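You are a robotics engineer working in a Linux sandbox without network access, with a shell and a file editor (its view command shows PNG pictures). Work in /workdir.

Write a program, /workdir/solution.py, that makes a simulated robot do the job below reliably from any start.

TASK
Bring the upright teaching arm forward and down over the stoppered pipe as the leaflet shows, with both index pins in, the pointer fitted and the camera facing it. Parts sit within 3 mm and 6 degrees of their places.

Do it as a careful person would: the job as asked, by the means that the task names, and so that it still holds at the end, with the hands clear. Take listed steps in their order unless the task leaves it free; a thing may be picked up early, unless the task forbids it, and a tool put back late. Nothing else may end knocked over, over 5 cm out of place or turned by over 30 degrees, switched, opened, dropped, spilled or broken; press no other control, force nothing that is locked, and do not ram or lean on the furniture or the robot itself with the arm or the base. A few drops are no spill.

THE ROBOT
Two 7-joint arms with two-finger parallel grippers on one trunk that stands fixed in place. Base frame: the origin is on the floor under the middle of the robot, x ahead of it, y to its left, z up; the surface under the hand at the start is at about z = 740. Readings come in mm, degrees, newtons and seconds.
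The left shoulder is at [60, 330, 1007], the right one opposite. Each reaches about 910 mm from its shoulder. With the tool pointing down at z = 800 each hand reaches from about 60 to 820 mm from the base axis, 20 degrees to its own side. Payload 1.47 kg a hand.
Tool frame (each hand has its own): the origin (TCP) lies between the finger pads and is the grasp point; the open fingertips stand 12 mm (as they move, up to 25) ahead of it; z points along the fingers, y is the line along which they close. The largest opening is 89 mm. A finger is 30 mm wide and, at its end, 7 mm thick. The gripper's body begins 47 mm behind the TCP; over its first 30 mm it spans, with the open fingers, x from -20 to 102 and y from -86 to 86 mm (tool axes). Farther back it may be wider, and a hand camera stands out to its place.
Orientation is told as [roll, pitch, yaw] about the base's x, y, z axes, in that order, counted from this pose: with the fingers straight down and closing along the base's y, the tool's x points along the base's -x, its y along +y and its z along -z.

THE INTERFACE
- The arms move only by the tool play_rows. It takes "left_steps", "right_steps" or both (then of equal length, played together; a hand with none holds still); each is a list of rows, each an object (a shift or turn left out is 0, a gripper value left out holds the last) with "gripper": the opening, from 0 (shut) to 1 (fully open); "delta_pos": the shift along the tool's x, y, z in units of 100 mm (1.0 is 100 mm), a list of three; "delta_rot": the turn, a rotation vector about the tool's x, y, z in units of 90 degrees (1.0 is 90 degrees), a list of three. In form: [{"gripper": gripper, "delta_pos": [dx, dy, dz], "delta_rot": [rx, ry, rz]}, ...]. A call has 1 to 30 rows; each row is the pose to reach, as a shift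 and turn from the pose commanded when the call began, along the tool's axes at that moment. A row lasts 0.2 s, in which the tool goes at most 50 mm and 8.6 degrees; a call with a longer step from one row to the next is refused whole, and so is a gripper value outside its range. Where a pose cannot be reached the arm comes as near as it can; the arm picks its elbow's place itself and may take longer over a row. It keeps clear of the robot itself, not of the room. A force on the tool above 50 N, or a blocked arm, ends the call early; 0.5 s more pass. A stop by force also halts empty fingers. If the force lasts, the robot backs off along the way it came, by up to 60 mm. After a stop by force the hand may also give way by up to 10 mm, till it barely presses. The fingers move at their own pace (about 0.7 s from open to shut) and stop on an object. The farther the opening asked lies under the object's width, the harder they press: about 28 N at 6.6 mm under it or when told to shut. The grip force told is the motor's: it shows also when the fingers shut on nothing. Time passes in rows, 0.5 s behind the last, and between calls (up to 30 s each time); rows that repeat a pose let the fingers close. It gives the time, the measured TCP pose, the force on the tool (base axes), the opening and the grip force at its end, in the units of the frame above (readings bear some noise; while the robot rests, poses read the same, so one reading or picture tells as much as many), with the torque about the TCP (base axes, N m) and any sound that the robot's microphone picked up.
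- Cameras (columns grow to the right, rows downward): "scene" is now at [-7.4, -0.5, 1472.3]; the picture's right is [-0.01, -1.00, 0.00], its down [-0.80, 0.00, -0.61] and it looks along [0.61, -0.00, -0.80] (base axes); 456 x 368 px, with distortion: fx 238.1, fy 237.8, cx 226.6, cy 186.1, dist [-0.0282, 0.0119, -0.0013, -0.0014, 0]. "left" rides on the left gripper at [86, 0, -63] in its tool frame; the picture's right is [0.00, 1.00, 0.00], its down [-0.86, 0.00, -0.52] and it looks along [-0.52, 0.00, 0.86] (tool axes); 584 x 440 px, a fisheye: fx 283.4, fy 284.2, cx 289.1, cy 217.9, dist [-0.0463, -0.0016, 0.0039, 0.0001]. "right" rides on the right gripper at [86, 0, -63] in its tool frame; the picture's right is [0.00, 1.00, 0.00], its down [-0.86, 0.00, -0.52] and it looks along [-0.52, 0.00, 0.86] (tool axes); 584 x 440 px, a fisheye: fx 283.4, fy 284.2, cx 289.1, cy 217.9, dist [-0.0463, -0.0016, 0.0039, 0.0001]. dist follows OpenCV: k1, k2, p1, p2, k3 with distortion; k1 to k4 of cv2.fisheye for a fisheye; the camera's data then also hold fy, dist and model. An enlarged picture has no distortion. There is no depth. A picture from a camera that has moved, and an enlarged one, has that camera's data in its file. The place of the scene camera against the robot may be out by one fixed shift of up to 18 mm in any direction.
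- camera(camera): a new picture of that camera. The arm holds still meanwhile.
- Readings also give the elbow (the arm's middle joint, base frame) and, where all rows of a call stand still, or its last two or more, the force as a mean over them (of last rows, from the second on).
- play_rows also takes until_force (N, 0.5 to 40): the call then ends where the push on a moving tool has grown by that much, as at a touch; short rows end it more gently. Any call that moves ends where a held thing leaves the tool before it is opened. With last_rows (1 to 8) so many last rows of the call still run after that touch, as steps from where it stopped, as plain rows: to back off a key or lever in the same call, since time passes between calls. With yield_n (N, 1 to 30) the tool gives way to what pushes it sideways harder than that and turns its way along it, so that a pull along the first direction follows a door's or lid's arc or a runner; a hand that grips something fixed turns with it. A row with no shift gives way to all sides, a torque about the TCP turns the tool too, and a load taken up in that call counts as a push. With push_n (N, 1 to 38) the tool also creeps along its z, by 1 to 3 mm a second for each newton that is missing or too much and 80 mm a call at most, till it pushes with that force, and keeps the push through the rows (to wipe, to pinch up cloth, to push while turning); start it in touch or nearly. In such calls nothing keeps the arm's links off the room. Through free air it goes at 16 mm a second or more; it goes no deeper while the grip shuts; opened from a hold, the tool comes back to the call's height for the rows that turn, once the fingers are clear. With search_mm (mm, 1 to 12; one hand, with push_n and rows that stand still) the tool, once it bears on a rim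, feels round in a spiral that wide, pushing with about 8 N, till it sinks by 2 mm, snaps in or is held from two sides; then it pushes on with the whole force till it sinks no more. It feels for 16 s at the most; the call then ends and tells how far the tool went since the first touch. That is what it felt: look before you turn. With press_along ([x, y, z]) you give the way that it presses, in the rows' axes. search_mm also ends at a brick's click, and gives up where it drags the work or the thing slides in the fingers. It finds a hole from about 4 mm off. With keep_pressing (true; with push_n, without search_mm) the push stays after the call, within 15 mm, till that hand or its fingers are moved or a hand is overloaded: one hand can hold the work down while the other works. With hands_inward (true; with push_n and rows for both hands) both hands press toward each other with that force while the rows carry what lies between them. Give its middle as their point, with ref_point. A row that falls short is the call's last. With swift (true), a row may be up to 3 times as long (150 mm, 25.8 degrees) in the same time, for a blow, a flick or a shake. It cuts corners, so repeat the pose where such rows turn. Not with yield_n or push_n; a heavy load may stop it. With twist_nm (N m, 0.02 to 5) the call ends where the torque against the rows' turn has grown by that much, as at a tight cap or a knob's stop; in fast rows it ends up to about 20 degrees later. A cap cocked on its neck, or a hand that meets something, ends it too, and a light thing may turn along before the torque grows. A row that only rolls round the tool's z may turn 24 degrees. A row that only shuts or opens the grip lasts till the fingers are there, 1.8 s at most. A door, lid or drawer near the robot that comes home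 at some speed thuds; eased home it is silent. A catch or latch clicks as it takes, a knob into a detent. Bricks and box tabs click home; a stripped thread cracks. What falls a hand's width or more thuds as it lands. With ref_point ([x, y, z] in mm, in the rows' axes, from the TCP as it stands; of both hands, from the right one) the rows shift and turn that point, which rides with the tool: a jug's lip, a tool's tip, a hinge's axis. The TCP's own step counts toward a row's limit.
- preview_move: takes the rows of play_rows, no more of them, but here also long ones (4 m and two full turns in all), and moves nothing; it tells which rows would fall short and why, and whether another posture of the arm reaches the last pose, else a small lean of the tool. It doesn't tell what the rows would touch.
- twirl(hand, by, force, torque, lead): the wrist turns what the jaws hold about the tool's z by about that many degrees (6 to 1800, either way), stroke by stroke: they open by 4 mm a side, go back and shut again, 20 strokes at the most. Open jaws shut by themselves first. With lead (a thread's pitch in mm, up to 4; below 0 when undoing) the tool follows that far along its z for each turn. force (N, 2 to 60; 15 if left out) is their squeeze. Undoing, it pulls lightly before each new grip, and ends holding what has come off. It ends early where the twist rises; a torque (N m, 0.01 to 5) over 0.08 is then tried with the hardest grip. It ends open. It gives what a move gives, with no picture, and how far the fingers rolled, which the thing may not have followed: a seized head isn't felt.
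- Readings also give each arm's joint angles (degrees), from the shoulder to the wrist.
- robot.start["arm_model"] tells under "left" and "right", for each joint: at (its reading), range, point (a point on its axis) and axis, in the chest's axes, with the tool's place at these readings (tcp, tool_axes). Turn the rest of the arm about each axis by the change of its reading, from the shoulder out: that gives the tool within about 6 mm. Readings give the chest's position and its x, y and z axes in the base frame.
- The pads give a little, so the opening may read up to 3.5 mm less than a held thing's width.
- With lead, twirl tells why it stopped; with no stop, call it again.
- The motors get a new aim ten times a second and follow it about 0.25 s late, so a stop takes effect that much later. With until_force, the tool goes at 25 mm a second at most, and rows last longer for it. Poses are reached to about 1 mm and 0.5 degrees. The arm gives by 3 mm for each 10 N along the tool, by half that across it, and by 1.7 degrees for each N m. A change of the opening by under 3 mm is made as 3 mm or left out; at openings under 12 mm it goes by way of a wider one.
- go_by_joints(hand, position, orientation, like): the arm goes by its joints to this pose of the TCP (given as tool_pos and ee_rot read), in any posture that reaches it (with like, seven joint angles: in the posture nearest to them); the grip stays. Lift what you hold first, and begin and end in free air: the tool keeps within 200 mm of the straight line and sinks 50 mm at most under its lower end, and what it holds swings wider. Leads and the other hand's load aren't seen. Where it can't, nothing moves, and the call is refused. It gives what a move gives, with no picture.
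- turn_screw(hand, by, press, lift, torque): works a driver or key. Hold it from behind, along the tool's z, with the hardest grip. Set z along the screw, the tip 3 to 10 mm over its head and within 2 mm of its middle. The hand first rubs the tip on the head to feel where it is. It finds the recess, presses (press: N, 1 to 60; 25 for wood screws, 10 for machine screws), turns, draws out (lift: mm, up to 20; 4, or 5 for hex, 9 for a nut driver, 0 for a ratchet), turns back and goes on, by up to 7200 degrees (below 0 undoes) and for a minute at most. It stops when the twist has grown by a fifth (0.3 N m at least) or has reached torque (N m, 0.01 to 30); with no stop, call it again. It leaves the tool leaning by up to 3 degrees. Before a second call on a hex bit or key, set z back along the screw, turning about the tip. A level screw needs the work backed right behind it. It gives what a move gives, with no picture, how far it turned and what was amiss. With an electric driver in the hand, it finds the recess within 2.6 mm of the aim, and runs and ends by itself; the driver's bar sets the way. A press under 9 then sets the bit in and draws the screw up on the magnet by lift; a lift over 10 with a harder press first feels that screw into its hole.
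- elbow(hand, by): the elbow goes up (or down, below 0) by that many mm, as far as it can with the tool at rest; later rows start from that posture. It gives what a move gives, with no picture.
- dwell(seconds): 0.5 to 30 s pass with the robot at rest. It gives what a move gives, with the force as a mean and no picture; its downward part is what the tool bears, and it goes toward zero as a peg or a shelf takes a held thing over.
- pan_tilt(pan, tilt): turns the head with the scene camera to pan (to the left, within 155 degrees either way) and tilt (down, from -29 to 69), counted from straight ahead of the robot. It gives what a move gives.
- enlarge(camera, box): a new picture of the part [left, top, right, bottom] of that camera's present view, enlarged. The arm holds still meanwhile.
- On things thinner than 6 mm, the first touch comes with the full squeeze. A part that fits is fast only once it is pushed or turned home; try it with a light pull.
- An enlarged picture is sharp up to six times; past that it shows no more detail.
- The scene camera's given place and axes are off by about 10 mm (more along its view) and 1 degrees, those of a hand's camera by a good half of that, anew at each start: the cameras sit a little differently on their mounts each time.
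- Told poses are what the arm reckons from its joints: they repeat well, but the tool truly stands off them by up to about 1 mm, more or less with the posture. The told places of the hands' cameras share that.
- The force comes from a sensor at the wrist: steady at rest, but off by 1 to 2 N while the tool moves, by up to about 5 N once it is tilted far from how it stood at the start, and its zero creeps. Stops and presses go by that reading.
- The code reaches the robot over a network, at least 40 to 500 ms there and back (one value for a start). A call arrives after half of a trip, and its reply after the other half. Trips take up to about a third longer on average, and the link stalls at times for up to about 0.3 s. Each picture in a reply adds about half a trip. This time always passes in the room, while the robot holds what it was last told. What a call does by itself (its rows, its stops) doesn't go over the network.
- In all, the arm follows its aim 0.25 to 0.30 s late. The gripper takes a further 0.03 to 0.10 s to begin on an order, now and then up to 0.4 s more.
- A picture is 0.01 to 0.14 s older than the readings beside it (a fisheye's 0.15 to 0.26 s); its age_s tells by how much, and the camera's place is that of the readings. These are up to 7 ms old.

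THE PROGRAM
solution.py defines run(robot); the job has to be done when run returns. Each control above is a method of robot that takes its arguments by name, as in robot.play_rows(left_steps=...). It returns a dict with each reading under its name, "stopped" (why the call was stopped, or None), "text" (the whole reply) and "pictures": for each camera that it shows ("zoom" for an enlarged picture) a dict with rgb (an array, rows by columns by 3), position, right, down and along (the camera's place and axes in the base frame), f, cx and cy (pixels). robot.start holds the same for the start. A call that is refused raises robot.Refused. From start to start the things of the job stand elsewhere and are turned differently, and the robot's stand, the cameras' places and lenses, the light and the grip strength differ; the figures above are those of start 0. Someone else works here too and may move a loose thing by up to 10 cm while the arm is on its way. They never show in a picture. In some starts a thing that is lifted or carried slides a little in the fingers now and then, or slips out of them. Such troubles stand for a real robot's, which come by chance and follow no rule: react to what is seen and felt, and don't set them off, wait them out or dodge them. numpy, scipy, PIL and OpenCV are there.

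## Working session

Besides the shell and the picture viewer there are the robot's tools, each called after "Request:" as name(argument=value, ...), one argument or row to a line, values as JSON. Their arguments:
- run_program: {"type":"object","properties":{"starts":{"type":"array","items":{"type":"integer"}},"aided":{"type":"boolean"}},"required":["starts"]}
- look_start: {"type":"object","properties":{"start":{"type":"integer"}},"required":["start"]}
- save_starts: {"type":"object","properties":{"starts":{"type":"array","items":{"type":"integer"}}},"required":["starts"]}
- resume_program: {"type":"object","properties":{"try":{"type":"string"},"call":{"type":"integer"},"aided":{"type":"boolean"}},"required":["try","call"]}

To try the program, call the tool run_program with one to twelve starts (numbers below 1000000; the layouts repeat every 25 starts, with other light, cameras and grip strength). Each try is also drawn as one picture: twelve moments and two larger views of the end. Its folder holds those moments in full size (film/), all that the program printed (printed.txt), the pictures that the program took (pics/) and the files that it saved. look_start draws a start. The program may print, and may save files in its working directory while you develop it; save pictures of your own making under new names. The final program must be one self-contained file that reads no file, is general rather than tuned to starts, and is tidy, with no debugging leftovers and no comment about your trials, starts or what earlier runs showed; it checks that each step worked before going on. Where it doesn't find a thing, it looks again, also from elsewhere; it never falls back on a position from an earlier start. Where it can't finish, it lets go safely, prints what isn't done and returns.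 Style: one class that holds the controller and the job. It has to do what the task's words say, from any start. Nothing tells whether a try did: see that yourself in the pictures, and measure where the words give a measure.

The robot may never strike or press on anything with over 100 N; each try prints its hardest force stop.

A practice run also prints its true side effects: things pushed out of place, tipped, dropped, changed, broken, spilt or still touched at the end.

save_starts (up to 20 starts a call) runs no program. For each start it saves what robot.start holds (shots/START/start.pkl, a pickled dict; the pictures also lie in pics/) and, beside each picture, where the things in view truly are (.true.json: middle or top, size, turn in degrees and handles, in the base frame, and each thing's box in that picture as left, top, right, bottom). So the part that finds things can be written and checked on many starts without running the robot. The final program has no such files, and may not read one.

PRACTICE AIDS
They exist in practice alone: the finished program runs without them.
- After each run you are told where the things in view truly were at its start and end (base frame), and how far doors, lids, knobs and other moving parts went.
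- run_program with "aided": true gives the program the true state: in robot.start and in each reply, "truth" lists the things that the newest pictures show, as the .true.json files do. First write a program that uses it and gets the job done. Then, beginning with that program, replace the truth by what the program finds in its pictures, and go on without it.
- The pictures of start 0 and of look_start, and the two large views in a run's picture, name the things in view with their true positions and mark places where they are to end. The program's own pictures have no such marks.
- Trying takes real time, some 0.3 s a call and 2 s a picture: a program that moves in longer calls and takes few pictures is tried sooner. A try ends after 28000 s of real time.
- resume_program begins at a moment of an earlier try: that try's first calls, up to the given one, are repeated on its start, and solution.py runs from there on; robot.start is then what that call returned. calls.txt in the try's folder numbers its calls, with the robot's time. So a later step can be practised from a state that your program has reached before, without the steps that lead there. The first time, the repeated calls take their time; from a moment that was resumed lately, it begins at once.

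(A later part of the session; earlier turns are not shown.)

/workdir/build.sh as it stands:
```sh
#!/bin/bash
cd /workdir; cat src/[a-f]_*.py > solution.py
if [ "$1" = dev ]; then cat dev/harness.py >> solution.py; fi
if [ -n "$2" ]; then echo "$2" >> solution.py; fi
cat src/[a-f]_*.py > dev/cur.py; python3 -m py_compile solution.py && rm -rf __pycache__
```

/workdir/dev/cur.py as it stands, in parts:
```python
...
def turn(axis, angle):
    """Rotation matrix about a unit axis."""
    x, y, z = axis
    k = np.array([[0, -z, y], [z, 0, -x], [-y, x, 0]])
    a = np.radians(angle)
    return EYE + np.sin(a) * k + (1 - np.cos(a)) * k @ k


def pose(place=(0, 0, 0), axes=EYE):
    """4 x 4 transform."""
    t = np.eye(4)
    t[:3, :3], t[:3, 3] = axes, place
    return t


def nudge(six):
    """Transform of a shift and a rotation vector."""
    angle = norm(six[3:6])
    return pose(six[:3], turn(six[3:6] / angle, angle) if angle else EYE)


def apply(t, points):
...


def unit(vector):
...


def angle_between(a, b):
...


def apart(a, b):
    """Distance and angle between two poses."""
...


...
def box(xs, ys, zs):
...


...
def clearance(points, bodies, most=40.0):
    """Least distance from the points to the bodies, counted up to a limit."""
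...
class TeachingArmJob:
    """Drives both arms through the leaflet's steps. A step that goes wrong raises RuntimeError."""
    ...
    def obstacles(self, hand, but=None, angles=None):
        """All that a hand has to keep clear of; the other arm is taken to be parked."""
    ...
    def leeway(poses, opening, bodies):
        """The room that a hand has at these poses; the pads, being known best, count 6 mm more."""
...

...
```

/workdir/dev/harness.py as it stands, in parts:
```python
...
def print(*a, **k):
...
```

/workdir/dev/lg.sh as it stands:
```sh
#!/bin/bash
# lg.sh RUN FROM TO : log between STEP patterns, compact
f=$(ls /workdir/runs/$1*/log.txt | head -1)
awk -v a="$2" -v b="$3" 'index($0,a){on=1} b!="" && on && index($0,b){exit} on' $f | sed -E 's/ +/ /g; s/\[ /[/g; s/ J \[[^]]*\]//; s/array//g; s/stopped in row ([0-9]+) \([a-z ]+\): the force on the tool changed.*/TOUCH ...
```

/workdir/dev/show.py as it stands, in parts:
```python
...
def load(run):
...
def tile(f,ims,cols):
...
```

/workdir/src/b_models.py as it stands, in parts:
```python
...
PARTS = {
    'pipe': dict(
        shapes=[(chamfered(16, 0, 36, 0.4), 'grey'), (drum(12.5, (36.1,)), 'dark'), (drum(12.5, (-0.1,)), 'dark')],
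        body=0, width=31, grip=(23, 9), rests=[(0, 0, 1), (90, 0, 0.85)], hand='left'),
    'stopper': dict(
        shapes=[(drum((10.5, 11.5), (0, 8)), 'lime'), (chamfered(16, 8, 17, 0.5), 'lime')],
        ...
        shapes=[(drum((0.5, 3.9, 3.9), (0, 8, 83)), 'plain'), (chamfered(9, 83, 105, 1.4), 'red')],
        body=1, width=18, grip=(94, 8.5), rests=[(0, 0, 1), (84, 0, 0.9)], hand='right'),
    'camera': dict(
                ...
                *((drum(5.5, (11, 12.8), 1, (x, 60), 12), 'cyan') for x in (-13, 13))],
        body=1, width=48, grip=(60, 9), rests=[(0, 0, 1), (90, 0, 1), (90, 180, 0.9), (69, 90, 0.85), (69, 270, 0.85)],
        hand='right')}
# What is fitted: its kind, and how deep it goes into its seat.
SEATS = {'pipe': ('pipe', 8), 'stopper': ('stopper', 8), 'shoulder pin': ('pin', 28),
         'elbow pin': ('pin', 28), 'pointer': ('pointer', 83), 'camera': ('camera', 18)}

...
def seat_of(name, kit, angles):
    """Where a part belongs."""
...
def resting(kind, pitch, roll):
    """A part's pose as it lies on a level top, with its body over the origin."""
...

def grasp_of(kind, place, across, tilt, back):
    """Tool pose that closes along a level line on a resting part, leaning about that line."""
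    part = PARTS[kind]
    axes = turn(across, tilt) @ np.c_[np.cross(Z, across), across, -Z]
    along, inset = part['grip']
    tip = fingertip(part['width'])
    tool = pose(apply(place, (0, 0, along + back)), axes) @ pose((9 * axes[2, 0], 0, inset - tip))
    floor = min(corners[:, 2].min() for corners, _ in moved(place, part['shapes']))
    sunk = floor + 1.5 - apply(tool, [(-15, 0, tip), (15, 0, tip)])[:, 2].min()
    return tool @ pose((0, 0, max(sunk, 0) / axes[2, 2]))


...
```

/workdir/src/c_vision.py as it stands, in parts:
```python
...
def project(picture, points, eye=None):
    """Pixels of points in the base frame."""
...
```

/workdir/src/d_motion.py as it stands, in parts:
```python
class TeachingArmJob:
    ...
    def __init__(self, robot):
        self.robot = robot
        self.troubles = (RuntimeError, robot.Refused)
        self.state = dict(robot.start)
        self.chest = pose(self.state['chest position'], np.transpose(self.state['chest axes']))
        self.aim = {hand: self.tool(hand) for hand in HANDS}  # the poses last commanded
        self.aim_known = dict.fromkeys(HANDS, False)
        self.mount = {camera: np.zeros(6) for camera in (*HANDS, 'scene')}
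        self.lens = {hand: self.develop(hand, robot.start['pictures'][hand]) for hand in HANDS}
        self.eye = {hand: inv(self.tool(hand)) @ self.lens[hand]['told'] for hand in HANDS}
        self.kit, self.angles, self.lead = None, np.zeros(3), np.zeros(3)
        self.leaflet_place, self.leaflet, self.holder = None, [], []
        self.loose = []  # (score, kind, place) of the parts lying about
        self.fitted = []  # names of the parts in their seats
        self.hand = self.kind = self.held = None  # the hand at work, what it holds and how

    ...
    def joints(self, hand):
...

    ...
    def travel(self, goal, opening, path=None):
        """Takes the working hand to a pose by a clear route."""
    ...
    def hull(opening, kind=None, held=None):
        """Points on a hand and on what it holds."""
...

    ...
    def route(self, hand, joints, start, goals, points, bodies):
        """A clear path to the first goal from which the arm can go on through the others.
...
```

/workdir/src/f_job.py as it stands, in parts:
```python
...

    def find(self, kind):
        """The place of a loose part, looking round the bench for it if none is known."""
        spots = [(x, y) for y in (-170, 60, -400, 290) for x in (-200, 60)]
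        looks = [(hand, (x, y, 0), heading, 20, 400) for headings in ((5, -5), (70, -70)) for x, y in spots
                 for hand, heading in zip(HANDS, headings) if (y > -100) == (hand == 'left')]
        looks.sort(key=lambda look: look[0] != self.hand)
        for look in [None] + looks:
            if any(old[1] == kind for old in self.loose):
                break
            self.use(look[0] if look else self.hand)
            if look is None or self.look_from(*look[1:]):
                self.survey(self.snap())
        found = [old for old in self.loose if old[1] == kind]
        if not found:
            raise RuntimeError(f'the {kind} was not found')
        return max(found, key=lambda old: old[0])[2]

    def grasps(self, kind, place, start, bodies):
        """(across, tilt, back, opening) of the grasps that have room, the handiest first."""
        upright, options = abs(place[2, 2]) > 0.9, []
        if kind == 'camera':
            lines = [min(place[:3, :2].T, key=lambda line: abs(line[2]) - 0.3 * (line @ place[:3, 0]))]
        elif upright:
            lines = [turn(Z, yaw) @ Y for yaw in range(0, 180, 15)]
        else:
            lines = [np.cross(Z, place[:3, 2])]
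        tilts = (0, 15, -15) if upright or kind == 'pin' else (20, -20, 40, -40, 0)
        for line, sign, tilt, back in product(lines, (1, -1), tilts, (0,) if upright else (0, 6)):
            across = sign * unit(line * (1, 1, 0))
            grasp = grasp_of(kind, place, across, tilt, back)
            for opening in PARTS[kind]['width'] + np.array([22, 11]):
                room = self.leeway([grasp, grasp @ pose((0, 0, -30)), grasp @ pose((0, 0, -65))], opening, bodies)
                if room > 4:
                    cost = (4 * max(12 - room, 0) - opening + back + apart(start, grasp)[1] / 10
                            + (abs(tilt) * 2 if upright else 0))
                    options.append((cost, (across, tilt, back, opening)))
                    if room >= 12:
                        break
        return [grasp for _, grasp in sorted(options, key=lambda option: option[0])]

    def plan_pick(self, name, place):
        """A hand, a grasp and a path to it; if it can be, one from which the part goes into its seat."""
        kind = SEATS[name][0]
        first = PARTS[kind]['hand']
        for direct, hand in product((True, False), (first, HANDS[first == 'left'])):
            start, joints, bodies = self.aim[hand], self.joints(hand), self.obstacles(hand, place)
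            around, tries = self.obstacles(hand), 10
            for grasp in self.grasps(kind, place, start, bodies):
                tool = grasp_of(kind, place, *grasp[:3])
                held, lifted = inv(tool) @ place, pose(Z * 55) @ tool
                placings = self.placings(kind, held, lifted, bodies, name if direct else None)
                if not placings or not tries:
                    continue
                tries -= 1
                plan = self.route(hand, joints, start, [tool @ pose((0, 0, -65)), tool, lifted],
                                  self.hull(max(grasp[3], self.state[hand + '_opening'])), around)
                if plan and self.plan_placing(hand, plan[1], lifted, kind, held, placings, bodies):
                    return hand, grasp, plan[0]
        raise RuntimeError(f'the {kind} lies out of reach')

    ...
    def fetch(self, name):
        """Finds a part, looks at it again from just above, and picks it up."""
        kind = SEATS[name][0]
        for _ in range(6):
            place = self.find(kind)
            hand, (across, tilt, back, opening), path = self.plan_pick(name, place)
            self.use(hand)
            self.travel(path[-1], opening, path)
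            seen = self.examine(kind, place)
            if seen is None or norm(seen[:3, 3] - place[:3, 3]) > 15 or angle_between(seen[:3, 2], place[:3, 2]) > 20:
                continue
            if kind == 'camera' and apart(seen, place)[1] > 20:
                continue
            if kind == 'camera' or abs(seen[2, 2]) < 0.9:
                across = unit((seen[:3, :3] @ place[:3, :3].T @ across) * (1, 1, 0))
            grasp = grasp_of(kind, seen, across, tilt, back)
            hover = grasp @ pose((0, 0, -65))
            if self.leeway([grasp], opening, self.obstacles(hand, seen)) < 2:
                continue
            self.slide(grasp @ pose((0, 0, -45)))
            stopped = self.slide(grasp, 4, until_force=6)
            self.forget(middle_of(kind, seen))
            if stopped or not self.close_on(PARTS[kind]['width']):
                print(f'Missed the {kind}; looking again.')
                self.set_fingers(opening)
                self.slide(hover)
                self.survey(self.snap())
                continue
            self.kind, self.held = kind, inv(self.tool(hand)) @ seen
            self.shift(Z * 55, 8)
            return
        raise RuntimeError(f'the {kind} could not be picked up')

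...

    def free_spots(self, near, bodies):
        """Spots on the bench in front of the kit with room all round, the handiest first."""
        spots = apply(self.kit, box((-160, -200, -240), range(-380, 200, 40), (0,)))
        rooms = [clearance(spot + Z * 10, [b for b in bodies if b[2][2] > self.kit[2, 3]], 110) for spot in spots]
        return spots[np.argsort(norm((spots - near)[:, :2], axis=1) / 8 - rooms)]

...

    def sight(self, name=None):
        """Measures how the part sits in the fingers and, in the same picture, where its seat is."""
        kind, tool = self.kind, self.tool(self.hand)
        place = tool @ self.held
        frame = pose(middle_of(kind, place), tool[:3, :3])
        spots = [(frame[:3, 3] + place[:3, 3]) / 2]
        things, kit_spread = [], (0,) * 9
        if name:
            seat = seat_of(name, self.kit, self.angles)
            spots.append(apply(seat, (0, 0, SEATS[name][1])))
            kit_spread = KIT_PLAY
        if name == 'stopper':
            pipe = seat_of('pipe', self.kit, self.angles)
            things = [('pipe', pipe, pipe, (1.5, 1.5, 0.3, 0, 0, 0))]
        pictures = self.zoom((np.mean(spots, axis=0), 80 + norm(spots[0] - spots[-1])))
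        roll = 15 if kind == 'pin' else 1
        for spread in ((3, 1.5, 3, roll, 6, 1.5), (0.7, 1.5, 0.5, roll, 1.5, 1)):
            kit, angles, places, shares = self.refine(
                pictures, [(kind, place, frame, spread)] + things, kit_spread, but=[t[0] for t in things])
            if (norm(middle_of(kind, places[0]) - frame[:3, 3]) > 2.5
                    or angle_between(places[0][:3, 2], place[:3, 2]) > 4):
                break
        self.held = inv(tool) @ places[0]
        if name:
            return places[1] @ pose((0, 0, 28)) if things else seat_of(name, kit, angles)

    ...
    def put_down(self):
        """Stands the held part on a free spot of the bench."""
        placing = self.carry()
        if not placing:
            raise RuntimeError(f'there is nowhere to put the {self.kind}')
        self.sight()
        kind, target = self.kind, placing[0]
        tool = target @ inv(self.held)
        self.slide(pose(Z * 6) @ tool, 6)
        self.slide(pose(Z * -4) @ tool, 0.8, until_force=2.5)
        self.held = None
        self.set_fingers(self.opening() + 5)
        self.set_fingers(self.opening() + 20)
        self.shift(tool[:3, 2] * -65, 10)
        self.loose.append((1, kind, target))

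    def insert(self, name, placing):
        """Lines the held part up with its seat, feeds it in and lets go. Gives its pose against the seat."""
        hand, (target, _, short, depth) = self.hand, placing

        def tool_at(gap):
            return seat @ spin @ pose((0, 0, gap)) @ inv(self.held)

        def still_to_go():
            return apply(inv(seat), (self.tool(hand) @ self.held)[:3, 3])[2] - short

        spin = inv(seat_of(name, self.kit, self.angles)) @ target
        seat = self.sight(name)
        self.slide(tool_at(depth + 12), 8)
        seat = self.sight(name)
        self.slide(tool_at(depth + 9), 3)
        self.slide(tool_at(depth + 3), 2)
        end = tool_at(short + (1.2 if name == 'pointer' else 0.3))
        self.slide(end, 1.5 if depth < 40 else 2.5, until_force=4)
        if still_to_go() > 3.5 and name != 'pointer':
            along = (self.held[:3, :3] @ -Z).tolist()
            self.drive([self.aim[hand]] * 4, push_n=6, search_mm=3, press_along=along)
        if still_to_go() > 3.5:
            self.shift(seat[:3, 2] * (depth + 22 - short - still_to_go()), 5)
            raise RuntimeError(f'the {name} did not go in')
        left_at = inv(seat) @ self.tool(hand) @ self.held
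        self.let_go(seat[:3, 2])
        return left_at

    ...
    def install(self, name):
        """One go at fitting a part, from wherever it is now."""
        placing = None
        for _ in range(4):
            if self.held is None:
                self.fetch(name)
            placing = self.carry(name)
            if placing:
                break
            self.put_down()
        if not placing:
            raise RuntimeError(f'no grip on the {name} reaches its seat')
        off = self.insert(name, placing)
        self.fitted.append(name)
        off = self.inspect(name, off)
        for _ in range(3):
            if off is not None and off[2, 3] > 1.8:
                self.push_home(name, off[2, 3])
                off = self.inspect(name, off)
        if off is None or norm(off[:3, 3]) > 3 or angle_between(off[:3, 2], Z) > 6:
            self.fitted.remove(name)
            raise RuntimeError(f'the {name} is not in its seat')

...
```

```bash
cd /workdir && python3 dev/show.py 016 s1 c2 f1 f3 p168 p170 && ls runs/016_start1/film
```

```text
00_367s.png
01_367s.png
02_388s.png
03_388s.png
04_388s.png
05_388s.png
06_409s.png
07_409s.png
08_409s.png
09_409s.png
10_409s.png
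11_409s.png
```

View /workdir/m.png

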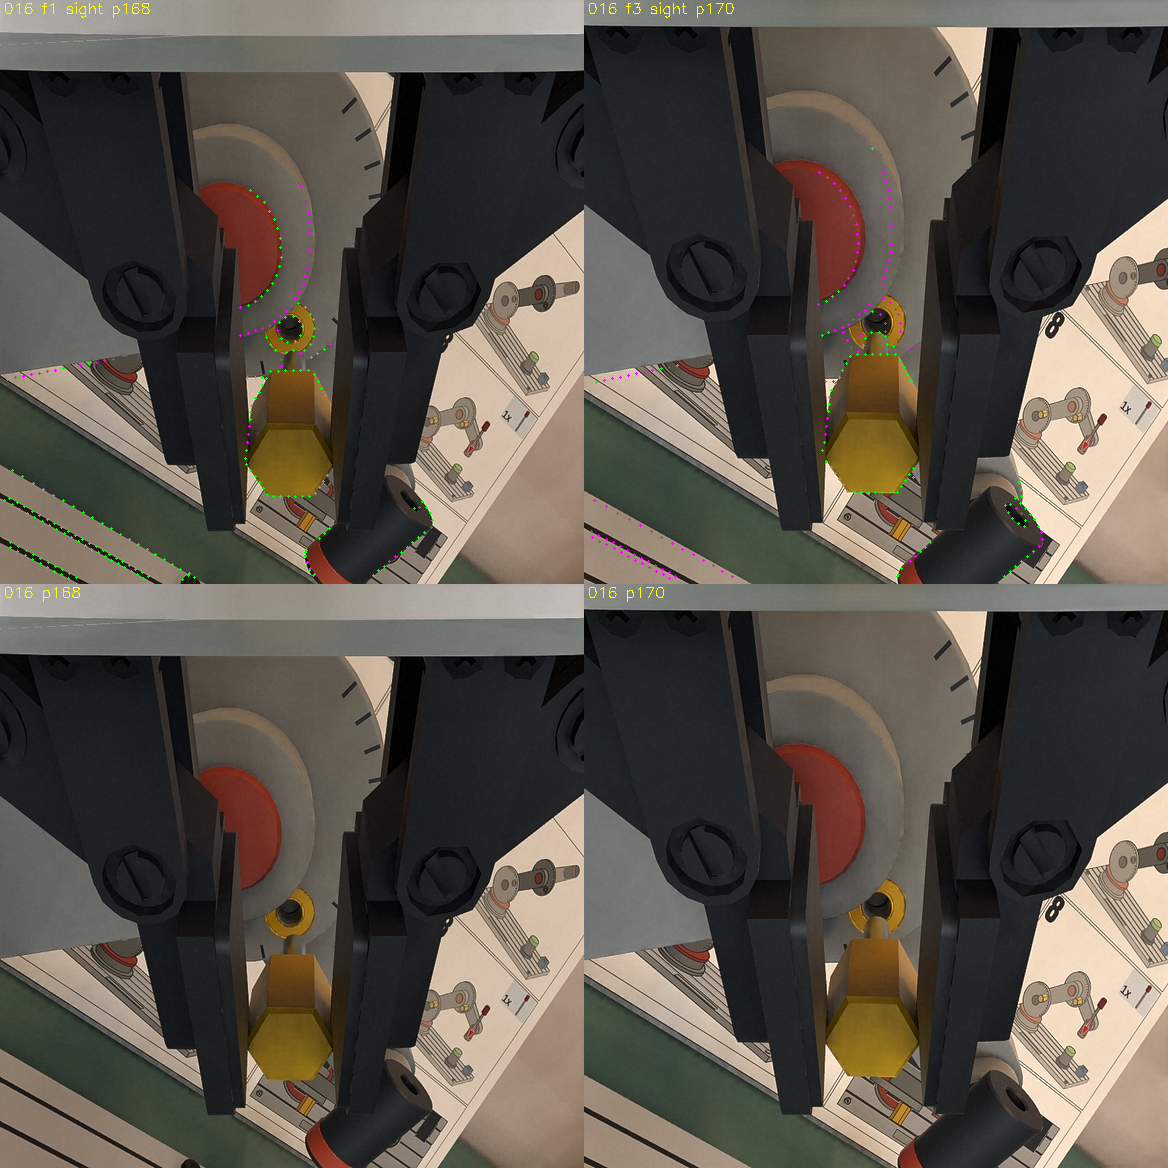

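View /workdir/runs/016_start1/film.png

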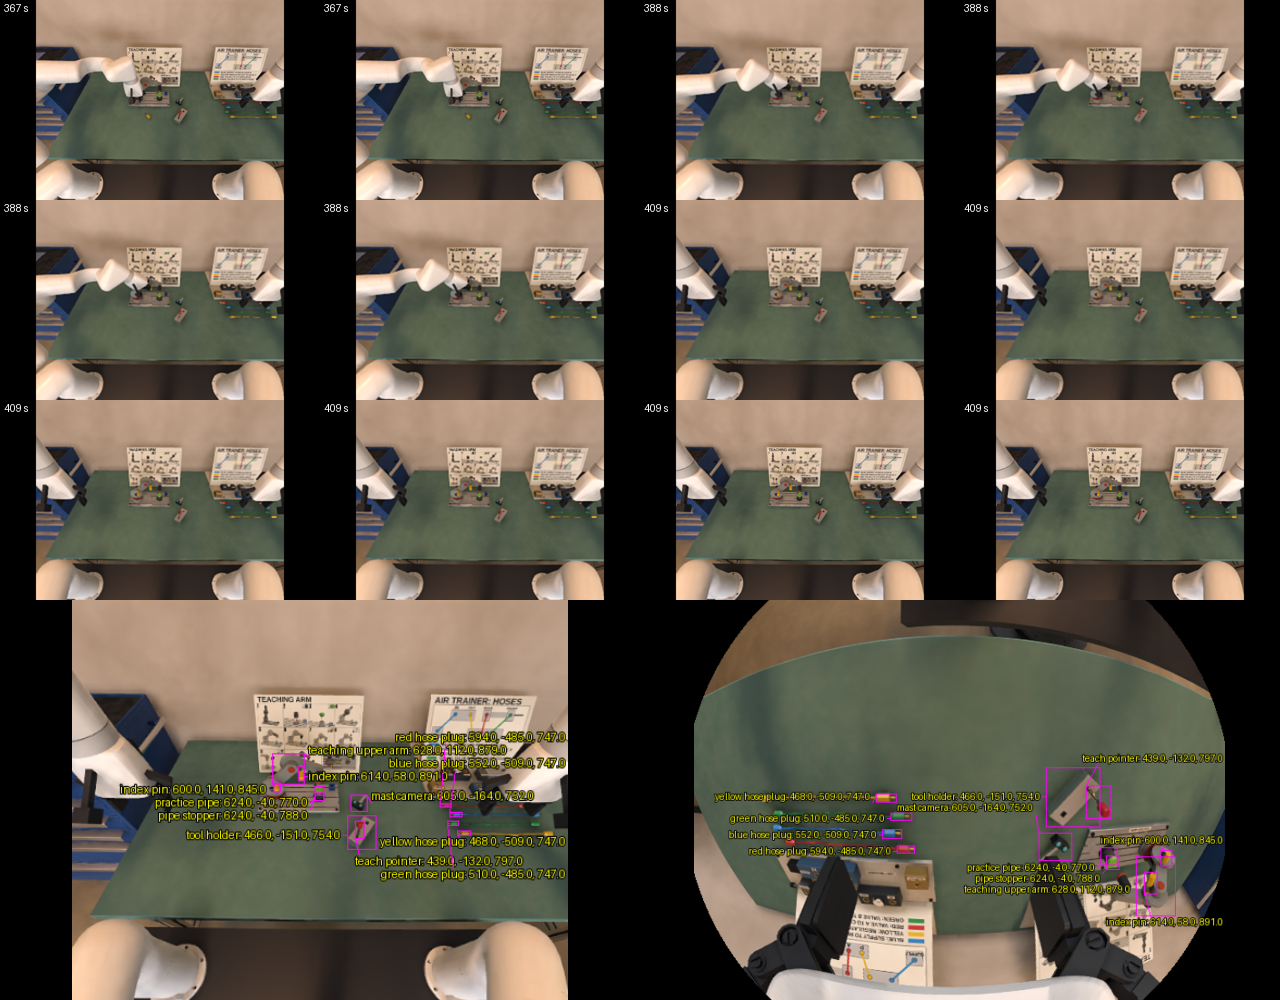

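```bash
cd /workdir && python3 - <<'E'
import re
p='src/b_models.py';s=open(p).read()
s=s.replace(", hand='left')",")").replace(", hand='right')",")").replace("(69, 270, 0.85)],\n        hand='right')}","(69, 270, 0.85)])}")
s=s.replace("""# What is fitted: its kind, and how deep it goes into its seat.
SEATS = {'pipe': ('pipe', 8), 'stopper': ('stopper', 8), 'shoulder pin': ('pin', 28),
         'elbow pin': ('pin', 28), 'pointer': ('pointer', 83), 'camera': ('camera', 18)}""",
"""# What is fitted: its kind, how deep it goes into its seat, and the hand that does it best.
SEATS = {'pipe': ('pipe', 8, 'left'), 'stopper': ('stopper', 8, 'left'),
         'shoulder pin': ('pin', 28, 'left'), 'elbow pin': ('pin', 28, 'right'),
         'pointer': ('pointer', 83, 'right'), 'camera': ('camera', 18, 'right')}""")
open(p,'w').write(s)
E
grep -n "hand=" src/b_models.py; tail -5 runs/016_start1/printed.txt; cat > dev/t_elbow.py <<'E'
import sys,pickle,glob,time
exec(open('/workdir/dev/cur.py').read())
np.set_printoptions(precision=1,suppress=True,linewidth=200)
d=pickle.load(open(glob.glob('/workdir/runs/014*/dev.pkl')[0],'rb'));st=d['states'][159]
j=TeachingArmJob.__new__(TeachingArmJob);j.__dict__.update(st)
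place=[p for s,k,p in j.loose if k=='pin'][0]
bodies=j.obstacles('right',place)
seat=seat_of('elbow pin',j.kit,j.angles)
across=unit(np.cross(Z,place[:3,2]))
for sign in (1,-1):
  for tilt in (15,20,25,30,35,45):
    for t in (tilt,-tilt):
      g=grasp_of('pin',place,sign*across,t,0)
      if g[:3,2]@place[:3,2]>0: continue
      held=inv(g)@place
      pick=j.leeway([g],40,bodies)
      out=[]
      for spin in range(0,360,5):
        tool=seat@pose(axes=turn(Z,spin))@inv(held)
        if tool[2,2]>0.3 or tool[1,2]<0.3: continue
        roll=np.degrees(np.arctan2(tool[1,2],-tool[2,2]))
        out.append((round(roll),round(j.leeway([pose(seat[:3,2]*s)@tool for s in (0,25)],26,bodies),1)))
      print('cam behind' if g[:3,0]@place[:3,2]>0 else 'cam ahead',tilt,'pick room %.0f'%pick,'pin in tool',apply(held,[(0,0,56),(0,0,28)]).ravel(),[o for o in sorted(out) if o[1]>0])
E
./build.sh; python3 dev/t_elbow.py | sed 's/np.float64//g'
```

```text
Trying again: the pin lies out of reach.
Trying again: the pin lies out of reach.
Trying again: the pin lies out of reach.
Giving up: the pin lies out of reach. Not done: elbow pin, pointer, camera.
real 22s, robot 409s, 187 calls
cam ahead 15 pick room 15 pin in tool [-3.3 -0.  21.6 23.8 -0.  28.9] [(75, (0.5))]
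cam ahead 20 pick room 15 pin in tool [-4.   0.  22.3 22.3  0.  31.9] [(70, (3.5)), (75, (4.2)), (80, (2.2)), (85, (0.8))]
cam ahead 25 pick room 15 pin in tool [-4.7  0.  22.8 20.7  0.  34.7] [(65, (6.5)), (70, (7.1)), (75, (7.1)), (80, (6.4)), (85, (5.4)), (90, (3.6)), (95, (1.4))]
cam ahead 30 pick room 15 pin in tool [-5.4 -0.  23.3 18.9 -0.  37.3] [(65, (8.3)), (70, (9.6)), (75, (9.6)), (80, (10.3)), (85, (9.7)), (90, (8.9)), (95, (6.6)), (100, (5.7)), (105, (5.3))]
cam ahead 35 pick room 14 pin in tool [-6.   0.  23.6 17.   0.  39.6] [(60, (7.6)), (65, (9.1)), (70, (9.1)), (75, (9.6)), (80, (11.0)), (85, (12.5)), (90, (13.2)), (95, (12.6)), (100, (12.0)), (105, (11.6)), (110, (11.7))]
cam ahead 45 pick room 14 pin in tool [-7.1 -0.  23.9 12.7 -0.  43.7] [(56, (7.8)), (61, (8.5)), (66, (8.5)), (70, (9.5)), (75, (10.9)), (80, (12.0)), (85, (12.0)), (90, (12.0)), (95, (12.6)), (100, (13.8)), (105, (14.9)), (110, (15.5))]
cam behind 15 pick room 15 pin in tool [  3.3   0.   21.6 -23.8   0.   28.9] [(75, (0.5)), (80, (0.8))]
cam behind 20 pick room 15 pin in tool [  4.   -0.   22.3 -22.3  -0.   31.9] [(70, (3.5)), (75, (4.2)), (80, (4.8)), (85, (5.4)), (90, (4.1)), (95, (3.3)), (100, (3.3)), (105, (3.3))]
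cam behind 25 pick room 15 pin in tool [  4.7  -0.   22.8 -20.7  -0.   34.7] [(65, (6.5)), (70, (7.1)), (75, (7.7)), (80, (8.6)), (85, (9.5)), (90, (9.7)), (95, (8.9)), (100, (9.0)), (105, (9.1))]
cam behind 30 pick room 15 pin in tool [  5.4   0.   23.3 -18.9   0.   37.3] [(65, (8.3)), (70, (9.6)), (75, (9.6)), (80, (10.3)), (85, (11.8)), (90, (12.9)), (95, (13.9)), (100, (13.9)), (105, (14.0))]
cam behind 35 pick room 14 pin in tool [  6.   -0.   23.6 -17.   -0.   39.6] [(60, (7.6)), (65, (9.1)), (70, (9.1)), (75, (9.6)), (80, (11.0)), (85, (12.5)), (90, (13.2)), (95, (13.2)), (100, (13.2)), (105, (14.3)), (110, (15.1))]
cam behind 45 pick room 0 pin in tool [  7.1   0.   23.9 -12.7   0.   43.7] [(56, (7.8)), (61, (8.5)), (66, (8.5)), (70, (9.5)), (75, (10.9)), (80, (12.0)), (85, (12.0)), (90, (12.0)), (95, (12.6)), (100, (13.8)), (105, (14.9)), (110, (15.5))]
```

```bash
cd /workdir && python3 - <<'E'
p='src/f_job.py';s=open(p).read()
def rep(a,b,n=1):
    global s
    assert s.count(a)>=1,a
    s=s.replace(a,b)
rep('''    def find(self, kind):
        """The place of a loose part, looking round the bench for it if none is known."""
''','''    def find(self, name):
        """The place of a loose part, looking round the bench for it if none is known."""
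        kind, _, side = SEATS[name]
''')
rep('''        return max(found, key=lambda old: old[0])[2]''','''        return max(found, key=lambda old: old[0] + old[2][1, 3] / (700 if side == 'left' else -700))[2]''')
rep("place = self.find(kind)","place = self.find(name)")
rep('''        tilts = (0, 15, -15) if upright or kind == 'pin' else (20, -20, 40, -40, 0)
        for line, sign, tilt, back in product(lines, (1, -1), tilts, (0,) if upright else (0, 6)):
            across = sign * unit(line * (1, 1, 0))
            grasp = grasp_of(kind, place, across, tilt, back)''','''        tilts = (0, 15, -15) if upright else (0, 15, -15, 30, -30) if kind == 'pin' else (20, -20, 40, -40, 0)
        for line, sign, tilt in product(lines, (1, -1), tilts):
            across = sign * unit(line * (1, 1, 0))
            grasp = grasp_of(kind, place, across, tilt)''')
rep("(across, tilt, back, opening) of","(across, tilt, opening) of")
rep("- opening + back + apart","- opening + apart")
rep("(across, tilt, back, opening)","(across, tilt, opening)")
rep("grasp_of(kind, seen, across, tilt, back)","grasp_of(kind, seen, across, tilt)")
rep("*grasp[:3])","*grasp[:2])");rep("max(grasp[3],","max(grasp[2],")
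rep('''        kind = SEATS[name][0]
        first = PARTS[kind]['hand']
''','''        kind, _, first = SEATS[name]
''')
rep("placings = self.placings(kind, held, lifted, bodies, name if direct else None)","placings = self.placings(name, held, lifted, bodies, direct)")
a=s.index("    def free_spots");b=s.index("    def sight(")
s=s[:a]+'''    def free_spot(self, bodies):
        """A spot on the bench in front of the kit, with room all round and within both hands' reach."""
        spots = apply(self.kit, box((-160, -200, -240), range(-400, 120, 40), (0,)))
        bodies = [body for body in bodies if body[2][2] > self.kit[2, 3]]
        return max(spots, key=lambda spot: clearance(spot + Z * 10, bodies, 110) - abs(spot[1]) / 8)

    def placings(self, name, held, start, bodies, direct):
        """Poses for a held part that leave the hand room: in its seat, or else resting on the bench.

        Each comes with the way out of it and with its depth.
        """
        (kind, depth, _), seat = SEATS[name], seat_of(name, self.kit, self.angles)
        if direct:
            spins = range(0, 360, {'camera': 360, 'pin': 6}.get(kind, 15))
            targets, out = [seat @ pose(axes=turn(Z, spin)) for spin in spins], seat[:3, 2]
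        else:
            rests = [resting(kind, *rest[:2]) for rest in PARTS[kind]['rests'][kind == 'pointer':]]
            rest = next((r for r in rests if (r @ inv(held))[2, 2] < -0.3), rests[0])
            spot, depth, out = self.free_spot(bodies), 0, Z
            targets = [pose(spot, turn(Z, yaw)) @ rest for yaw in range(0, 360, 15)]
        options = []
        for target in targets:
            tool = target @ inv(held)
            overlook = ((tool @ self.eye['left'])[:3, 3] - target[:3, 3]) @ out - depth
            if tool[2, 2] > -0.1 or overlook < 25:
                continue
            room = self.leeway([tool, pose(out * 25) @ tool], PARTS[kind]['width'] + 8, bodies)
            if room > 3:
                cost = 4 * max(14 - room, 0) + apart(start, tool)[1] / 10 + angle_between(tool[:3, 2], -Z) / 2
                options.append((cost + (not direct) * angle_between(target[:3, 2], seat[:3, 2]) / 3,
                                (target, out, depth)))
        return [placing for _, placing in sorted(options, key=lambda option: option[0])]

    def plan_placing(self, hand, joints, start, kind, held, placings, bodies):
        """The first placing that the arm can reach, and the path to just before it; or None."""
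        points = self.hull(PARTS[kind]['width'], kind, held)
        for target, out, depth in placings[:10]:
            tool = target @ inv(held)
            plan = self.route(hand, joints, start, [pose(out * (depth + 22)) @ tool, tool], points, bodies)
            if plan:
                return target, plan[0]
        return None

    def carry(self, direct):
        """Takes the held part to just before its seat, or over a free spot. Gives its goal or None."""
        hand, bodies = self.hand, self.obstacles(self.hand)
        placings = self.placings(self.name, self.held, self.aim[hand], bodies, direct)
        plan = self.plan_placing(hand, self.joints(hand), self.aim[hand], self.kind, self.held, placings, bodies)
        if plan is None:
            return None
        self.travel(plan[1][-1], None, plan[1])
        return plan[0]

'''+s[b:]
rep("self.kind, self.held = kind, inv(self.tool(hand)) @ seen","self.name, self.kind, self.held = name, kind, inv(self.tool(hand)) @ seen")
rep('''        placing = self.carry()
        if not placing:
            raise RuntimeError(f'there is nowhere to put the {self.kind}')
        self.sight()
        kind, target = self.kind, placing[0]
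''','''        kind, target = self.kind, self.carry(False)
        if target is None:
            raise RuntimeError(f'there is nowhere to put the {kind}')
        self.sight()
''')
rep("def insert(self, name, placing):","def insert(self, name, target):")
rep("hand, (target, _, short, depth) = self.hand, placing","hand, depth = self.hand, SEATS[name][1]")
rep("[:3, 3])[2] - short","[:3, 3])[2]")
rep("tool_at(short + (1.2 if name == 'pointer' else 0.3))","tool_at(1.2 if name == 'pointer' else 0.3)")
rep("depth + 22 - short - still","depth + 22 - still")
rep('''        placing = None
        for _ in range(4):
            if self.held is None:
                self.fetch(name)
            placing = self.carry(name)
            if placing:
                break
            self.put_down()
        if not placing:
            raise RuntimeError(f'no grip on the {name} reaches its seat')
        off = self.insert(name, placing)''','''        for _ in range(4):
            if self.held is None:
                self.fetch(name)
            target = self.carry(True)
            if target is not None:
                break
            self.put_down()
        else:
            raise RuntimeError(f'no grip on the {name} reaches its seat')
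        off = self.insert(name, target)''')
open(p,'w').write(s)
p='src/b_models.py';s=open(p).read()
rep("def grasp_of(kind, place, across, tilt, back):","def grasp_of(kind, place, across, tilt):");rep("along + back","along")
open(p,'w').write(s)
p='src/d_motion.py';s=open(p).read()
rep("self.hand = self.kind = self.held = None","self.hand = self.name = self.kind = self.held = None")
open(p,'w').write(s)
E
./build.sh dev "RESUME=('014',159)"
```

```text
(no output)
```

Request:
resume_program(
  try="runs/014_start1",
  call=159,
  aided=true,
)

```text
start 1: the program ran to its end; ended at 538 s after 111 calls; force stops 0; side effects: none; picture: runs/017_start1/film.png
truly, at the start (base frame, mm): index pin middle [474.0, 78.0, 748.0], turned -52.0 degrees; index pin middle [462.0, -7.0, 748.0], turned -89.0 degrees; practice pipe middle [462.0, 191.0, 758.0], turned 160.0 degrees; pipe stopper middle [663.0, 287.0, 748.0], turned 131.0 degrees; mast camera middle [605.0, -164.0, 752.0], turned 142.0 degrees; teach pointer middle [439.0, -132.0, 797.0], turned -125.0 degrees; teaching wrist middle [627.0, 160.0, 1039.0], turned to -0.0 degrees (shut -10.0, open 95.0); tool holder middle [466.0, -151.0, 754.0], turned -125.0 degrees; teaching forearm middle [657.0, 160.0, 973.0], turned to -0.0 degrees (shut -10.0, open 95.0); teaching upper arm middle [628.0, 160.0, 896.0], turned to -0.0 degrees (shut -10.0, open 55.0)
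truly, at the end (base frame, mm): index pin middle [439.0, -18.0, 748.0], turned -108.0 degrees; index pin middle [600.0, 141.0, 845.0], turned -90.0 degrees; practice pipe middle [624.0, -4.0, 770.0], turned 139.0 degrees; pipe stopper middle [624.0, -4.0, 788.0], turned 131.0 degrees; mast camera middle [605.0, -164.0, 752.0], turned 142.0 degrees; teach pointer middle [439.0, -132.0, 797.0], turned -125.0 degrees; yellow hose plug middle [468.0, -509.0, 747.0], turned 90.0 degrees; green hose plug middle [510.0, -485.0, 747.0], turned 90.0 degrees; blue hose plug middle [552.0, -509.0, 747.0], turned 90.0 degrees; tool holder middle [466.0, -151.0, 754.0], turned -125.0 degrees; teaching upper arm middle [628.0, 112.0, 879.0], turned to 40.7 degrees (shut -10.0, open 55.0); red hose plug middle [594.0, -485.0, 747.0], turned 90.0 degrees
truly, parts that move: teaching wrist turns from -10 (shut) to 95 (open) degrees: -0 at the start, -0 to 68.9 on the way, 68.9 at the end; teaching forearm turns from -10 (shut) to 95 (open) degrees: -0 at the start, -0 to 70.9 on the way, 70.9 at the end; teaching upper arm turns from -10 (shut) to 55 (open) degrees: -0 at the start, -0 to 40.7 on the way, 40.7 at the end
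Trying again: the pin slipped out of the fingers.
Trying again: the pin slipped out of the fingers.
Missed the pin; looking again.
Trying again: the pin slipped out of the fingers.
Missed the pin; looking again.
Trying again: the pin slipped out of the fingers.
Trying again: the pin slipped out of the fingers.
Giving up: the pin slipped out of the fingers. Not done: elbow pin, pointer, camera.
real 78s, robot 538s, 270 calls
```

```bash
cd /workdir && dev/lg.sh 017 STEP "" | head -75
```

```text
STEP install elbow pin call 159
 pick elbow pin right (([0.5, -0.9, 0. ]), 0, np.int64(40)) 1.7s
 #160 t372 pl l 12 [319.7 349.7 1079.8] [-0. 0. 0.] F [-0.2 -0.1 0.1] op 88.4 
 #161 t373 go l 0 [319.8 349.5 1079.8] [-0. 0. 0.] F [-0.3 -0.2 0.2] op 88.4 
 #162 t378 pl r 21 [448.3 60.6 832. ] [-0. 0. -150.] F [0.2 0.3 -0.1] op 39.6 
 fit0 examine [163] ['pin', ([0.1, 0.2, 0. , 0. , 0. , -6.9])] share [75.6 0. ]
 examine pin (([474.9, 77.5, 748.9]), ([-0.8, -0.6, 0. ]), ([0., -0., 1.])) TRUE [([474.0, 78.0, 748.0], -52.0, 90), ([600.0, 141.0, 845.0], -90.0, 91)]
 #164 t379 pl r 3 [453.8 61. 812.7] [-0. 0. -142.] F [0.1 0.2 0. ] op 39.6 
 #165 t383 pl r 13 {uf6} [454. 60.7 767.8] [-0. 0. -142.] F [0.1 -0.1 -0.1] op 39.6 
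 #166 t384 pl r 1 [454. 60.7 767.9] [-0. 0. -142.] F [0.3 0.3 0.1] op 22.9 
 #167 t385 pl r 1 [453.9 60.7 767.9] [-0. 0. -142.] F [0.2 0.1 0.1] op 18.7 
 #168 t387 pl r 8 [453.6 60.5 822.5] [-0. 0. -142.] F [0.3 0.1 -0.1] op 18.7 
 #169 t389 pl r 7 [368.6 -0.3 789.5] [-0. 0. -180.] F [0.3 0.3 -0.2] op 18.7 
 fit1 sight [170] ['pin', ([1.4, 1.7, -0.6, 0.4, 0.5, -0.2])] share [72.8 0. ]
 fit2 sight [170] ['pin', ([0.8, 1.7, 0. , 0.9, 0.1, -0.1])] share [74.3 0. ]
 #171 t390 pl r 4 [367.9 1.5 773.5] [1. 0. 180.] F [0.3 0.1 -0.2] op 18.7 
 #172 t393 pl r 14 {uf2.5} [367.9 1.4 768. ] [1. 0. 180.] F [0.5 0.4 0.4] op 18.7 TOUCH10
 #173 t394 pl r 1 [367.8 1.3 768. ] [1. 0. 180.] F [0.3 0.3 -0.2] op 23.5 
 #174 t395 pl r 1 [367.8 1.4 768. ] [1. 0. 180.] F [0.2 0.2 0. ] op 43.6 
 #175 t397 pl r 8 [368.6 2.9 832.8] [1. 0. 180.] F [0.3 0.2 -0.2] op 43.6 
 pick elbow pin left (([0., 1., -0.]), -30, np.int64(40)) 0.7s
 #176 t403 pl r 21 [324.2 -356.1 1058.4] [0. -0. -15.] F [0. 0.3 0.2] op 88.9 
 #177 t404 pl r 4 [320.3 -390.3 1079.5] [0. -0. -0.] F [0.1 0.2 -0.1] op 88.9 
 #178 t405 go r 0 [320.2 -389.9 1079.5] [0. -0. -0.] F [0.1 0.2 0.1] op 88.9 
 #179 t406 go r 0 [320.4 -389.8 1079.6] [0. -0. -0.] F [-0.1 0.2 0.1] op 88.9 
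 #180 t409 pl l 13 [327.9 -1.2 828.3] [-0. -30. 0.] F [0.7 -0.7 -0.1] op 39.6 
 fit3 examine [181] ['pin', ([2.1, 0. , 0. , -0. , -0.1, -0.4])] share [86.7 0. ]
 examine pin (([394.4, 0.5, 749. ]), ([-1., 0., -0.]), ([-0., 0., 1.])) TRUE [([395.0, 1.0, 748.0], -91.0, 90), ([600.0, 141.0, 845.0], -90.0, 91)]
 #182 t411 pl l 3 [337.2 1. 811. ] [-0. -30. -0.] F [0.6 -1.2 0. ] op 39.6 
 #183 t414 pl l 13 {uf6} [359.4 0.1 772.2] [-0. -30. -0.] F [0.4 -1. 0.1] op 39.6 
 #184 t415 pl l 1 [359.4 0.1 772.2] [-0. -30. -0.] F [0.4 -1. 0.1] op 22.9 
 #185 t416 pl l 1 [359.6 -0.2 773.3] [-0. -30. -0.] F [0.1 -0.3 2.9] op 14.3 
 #186 t417 pl l 8 [359.1 0.7 789.9] [-0. -30. -0.] F [0.2 -1.2 -0.1] op 0.0 stopped in row 3 (left hand): the held thing left the tool; the commanded pose is now the measured one 
>>> Trying again: the pin slipped out of the fingers.
 #188 t420 pl l 11 [357.8 214.1 1037.2] [0. 11. 5.] F [-0.4 -0.1 0.1] op 88.9 
 #189 t421 go l 0 [356.6 213.9 1037. ] [0. 11. 5.] F [-0.4 0.1 0.3] op 88.9 
 pick elbow pin right (([0., 1., -0.]), -30, np.int64(40)) 0.2s
 #191 t423 pl l 6 [320. 350.4 1079.3] [0. 0. 0.] F [-0.1 -0.3 0.2] op 88.9 
 #192 t424 go l 0 [320.2 350.1 1079.3] [0. 0. 0.] F [-0.1 -0.2 0. ] op 88.9 
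 #193 t428 pl r 17 [336.1 -0.5 827.7] [-0. -30. 0.] F [-1.2 0.6 -0.1] op 40.0 
 fit4 examine [194] ['pin', ([2.4, -0.1, 0. , -0. , -0. , -1.6])] share [84.5 0. ]
 examine pin (([397.3, -3.1, 748.9]), ([-1., 0., -0.]), ([-0., 0., 1.])) TRUE [([400.0, -2.0, 748.0], -92.0, 90), ([600.0, 141.0, 845.0], -90.0, 91)]
 #195 t429 pl r 3 [342.3 -1.3 810.7] [-0. -30. -1.] F [-1.3 0.4 0.2] op 40.0 
 #196 t433 pl r 13 {uf6} [364.6 -1.4 772. ] [-0. -30. -1.] F [-1.3 0.4 -0.2] op 40.0 
 #197 t434 pl r 1 [364.6 -1.4 772. ] [-0. -30. -2.] F [-1.1 0.3 0.2] op 22.9 
 #198 t435 pl r 1 [364.7 -1.2 773.3] [-0. -30. -2.] F [-1.8 0.1 2.8] op 14.3 
 #199 t436 pl r 8 [364.8 -2.3 790.7] [0. -30. -2.] F [-1.1 0.1 0.1] op 0.0 stopped in row 3 (right hand): the held thing left the tool; the commanded pose is now the measured one 
>>> Trying again: the pin slipped out of the fingers.
 #201 t438 pl r 9 [356.8 -3.7 1038.4] [0. 11. -5.] F [0.5 -0.1 0.1] op 88.9 
 #202 t439 go r 0 [356.7 -3.8 1038.2] [-0. 11. -5.] F [0.4 -0.1 -0.1] op 88.9 
 pick elbow pin right (([0.3, 1. , -0. ]), -30, np.int64(40)) 0.5s
 #204 t442 pl r 8 [340.1 10.2 827.7] [0. -30. -15.] F [-1. 0.3 0. ] op 40.5 
 fit5 examine [205] ['pin', ([2.5, -0.6, 0. , -0. , 0. , 5.2])] share [84.5 0. ]
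 examine pin (([403.7, -4. , 748.9]), ([-1. , 0.2, 0. ]), ([0., 0., 1.])) TRUE [([406.0, -4.0, 748.0], -100.0, 90), ([600.0, 141.0, 845.0], -90.0, 91)]
 #206 t444 pl r 3 [346.9 5.5 810.3] [-0. -30. -10.] F [-1.3 0.4 0.1] op 40.5 
 #207 t447 pl r 13 {uf6} [369.4 2. 771.5] [-0. -30. -10.] F [-1. -0.1 0.1] op 40.5 
 #208 t448 pl r 1 [369.3 1.9 771.4] [-0. -30. -10.] F [-1.2 0.2 0.1] op 23.1 
 #209 t449 pl r 1 [369.1 2.6 773.3] [0. -30. -10.] F [-1.9 -0.1 3.7] op 12.3 
>>> Missed the pin; looking again.
 #210 t450 pl r 1 [369. 1.6 771.3] [0. -30. -10.] F [-1. 0.1 -0.1] op 40.5 
 #211 t452 pl r 6 [337.2 7.7 827.7] [0. -30. -10.] F [-0.8 0.2 0. ] op 40.5 
 pick elbow pin left (([0.3, 1. , -0. ]), -30, np.int64(40)) 0.7s
 #213 t456 pl r 14 [319.8 -389.6 1079.5] [0. 0. -0.] F [0.4 0. 0. ] op 88.9 
 #214 t457 go r 0 [319.7 -389.4 1079.5] [0. 0. -0.] F [0.2 0.3 0. ] op 88.9 
 #215 t460 pl l 13 [336.9 11.9 827.9] [0. -30. -15.] F [0.5 -0.7 0.1] op 39.6 
 fit6 examine [216] ['pin', ([2.2, -0.6, 0. , -0. , -0.1, 7.4])] share [86.2 0. ]
 examine pin (([408.1, -3.5, 748.9]), ([-1. , 0.1, -0. ]), ([-0., 0., 1.])) TRUE [([408.0, -4.0, 748.0], -98.0, 90), ([600.0, 141.0, 845.0], -90.0, 91)]
 #217 t461 pl l 3 [351.4 3.4 810. ] [0. -30. -8.] F [0.5 -1.1 0.4] op 39.6 
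 #218 t465 pl l 13 {uf6} [373.8 1. 771.4] [0. -30. -7.] F [0.7 -1.1 0.1] op 39.6 
 #219 t466 pl l 1 [373.8 1. 771.4] [0. -30. -7.] F [0.6 -0.9 0.1] op 22.9 
 #220 t467 pl l 1 [373.7 0.6 772.7] [0. -30. -7.] F [0.3 -0.7 2.5] op 15.2 
 #221 t468 pl l 8 [373.7 1.5 789.5] [0. -30. -7.] F [0.6 -1.2 0.2] op 0.0 stopped in row 3 (left hand): the held thing left the tool; the commanded pose is now the measured one 
>>> Trying again: the pin slipped out of the fingers.
 #223 t470 pl l 11 [355.9 213.8 1037.2] [-0. 11. 5.] F [-0.4 0.1 0.2] op 88.9 
 #224 t471 go l 0 [356.8 213.7 1037.2] [-0. 11. 5.] F [-0.3 0.2 0.2] op 88.9 
```

```bash
cd /workdir && python3 dev/show.py 017 s0.8 c3 p170 p181 p187 013 p207 p84 p82
```

```text
(no output)
```

View /workdir/m.png

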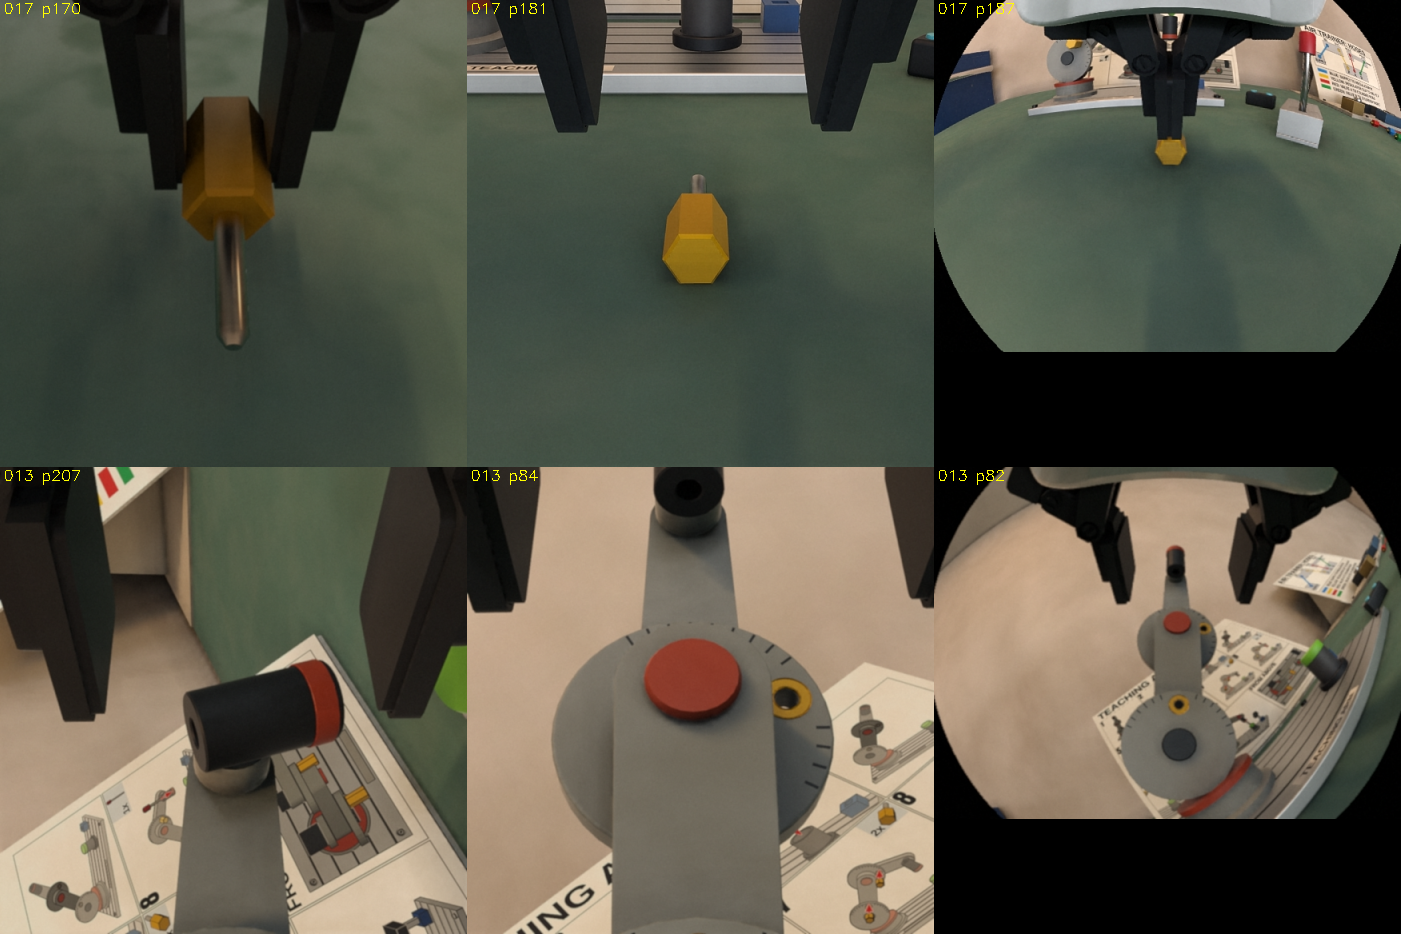

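```bash
cd /workdir && cat > dev/t_pad.py <<'E'
import sys;sys.path.insert(0,'/workdir/dev')
from show import *
d=load('013');ims=[]
c=[p for p in d['pics'].values() if p.get('model')=='fisheye' and p['opening']>88]
for p in (c[2],c[9],d['pics'][82]):
  for side in (1,-1):
    xs=np.arange(-25,25,.125);zs=np.arange(-45,25,.125)
    G=np.array(np.meshgrid(xs,zs)).reshape(2,-1).T
    P=apply(p['tool'],np.c_[G[:,0],np.full(len(G),side*p['opening']/2),G[:,1]])
    eye=p['told']@nudge(d['mount'][p['camera']])
    u=project(p,P,eye).reshape(len(zs),len(xs),2).astype(np.float32)
    im=cv2.remap(p['rgb'],u,None,cv2.INTER_CUBIC);im=(255*(im/255.)**.5).astype(np.uint8)
    for x in (-15,0,15):im[::4,int((x+25)*8)]=(255,0,0)
    for z in (-30,-20,-10,0,12.5):im[int((z+45)*8),::4]=(255,255,0)
    ims.append(im)
tile('/workdir/m.png',ims[:4],4)
E
python3 dev/t_pad.py
```

```text
Traceback (most recent call last):
  File "/workdir/dev/t_pad.py", line 5, in <module>
    for p in (c[2],c[9],d['pics'][82]):
                   ~^^^
IndexError: list index out of range
```

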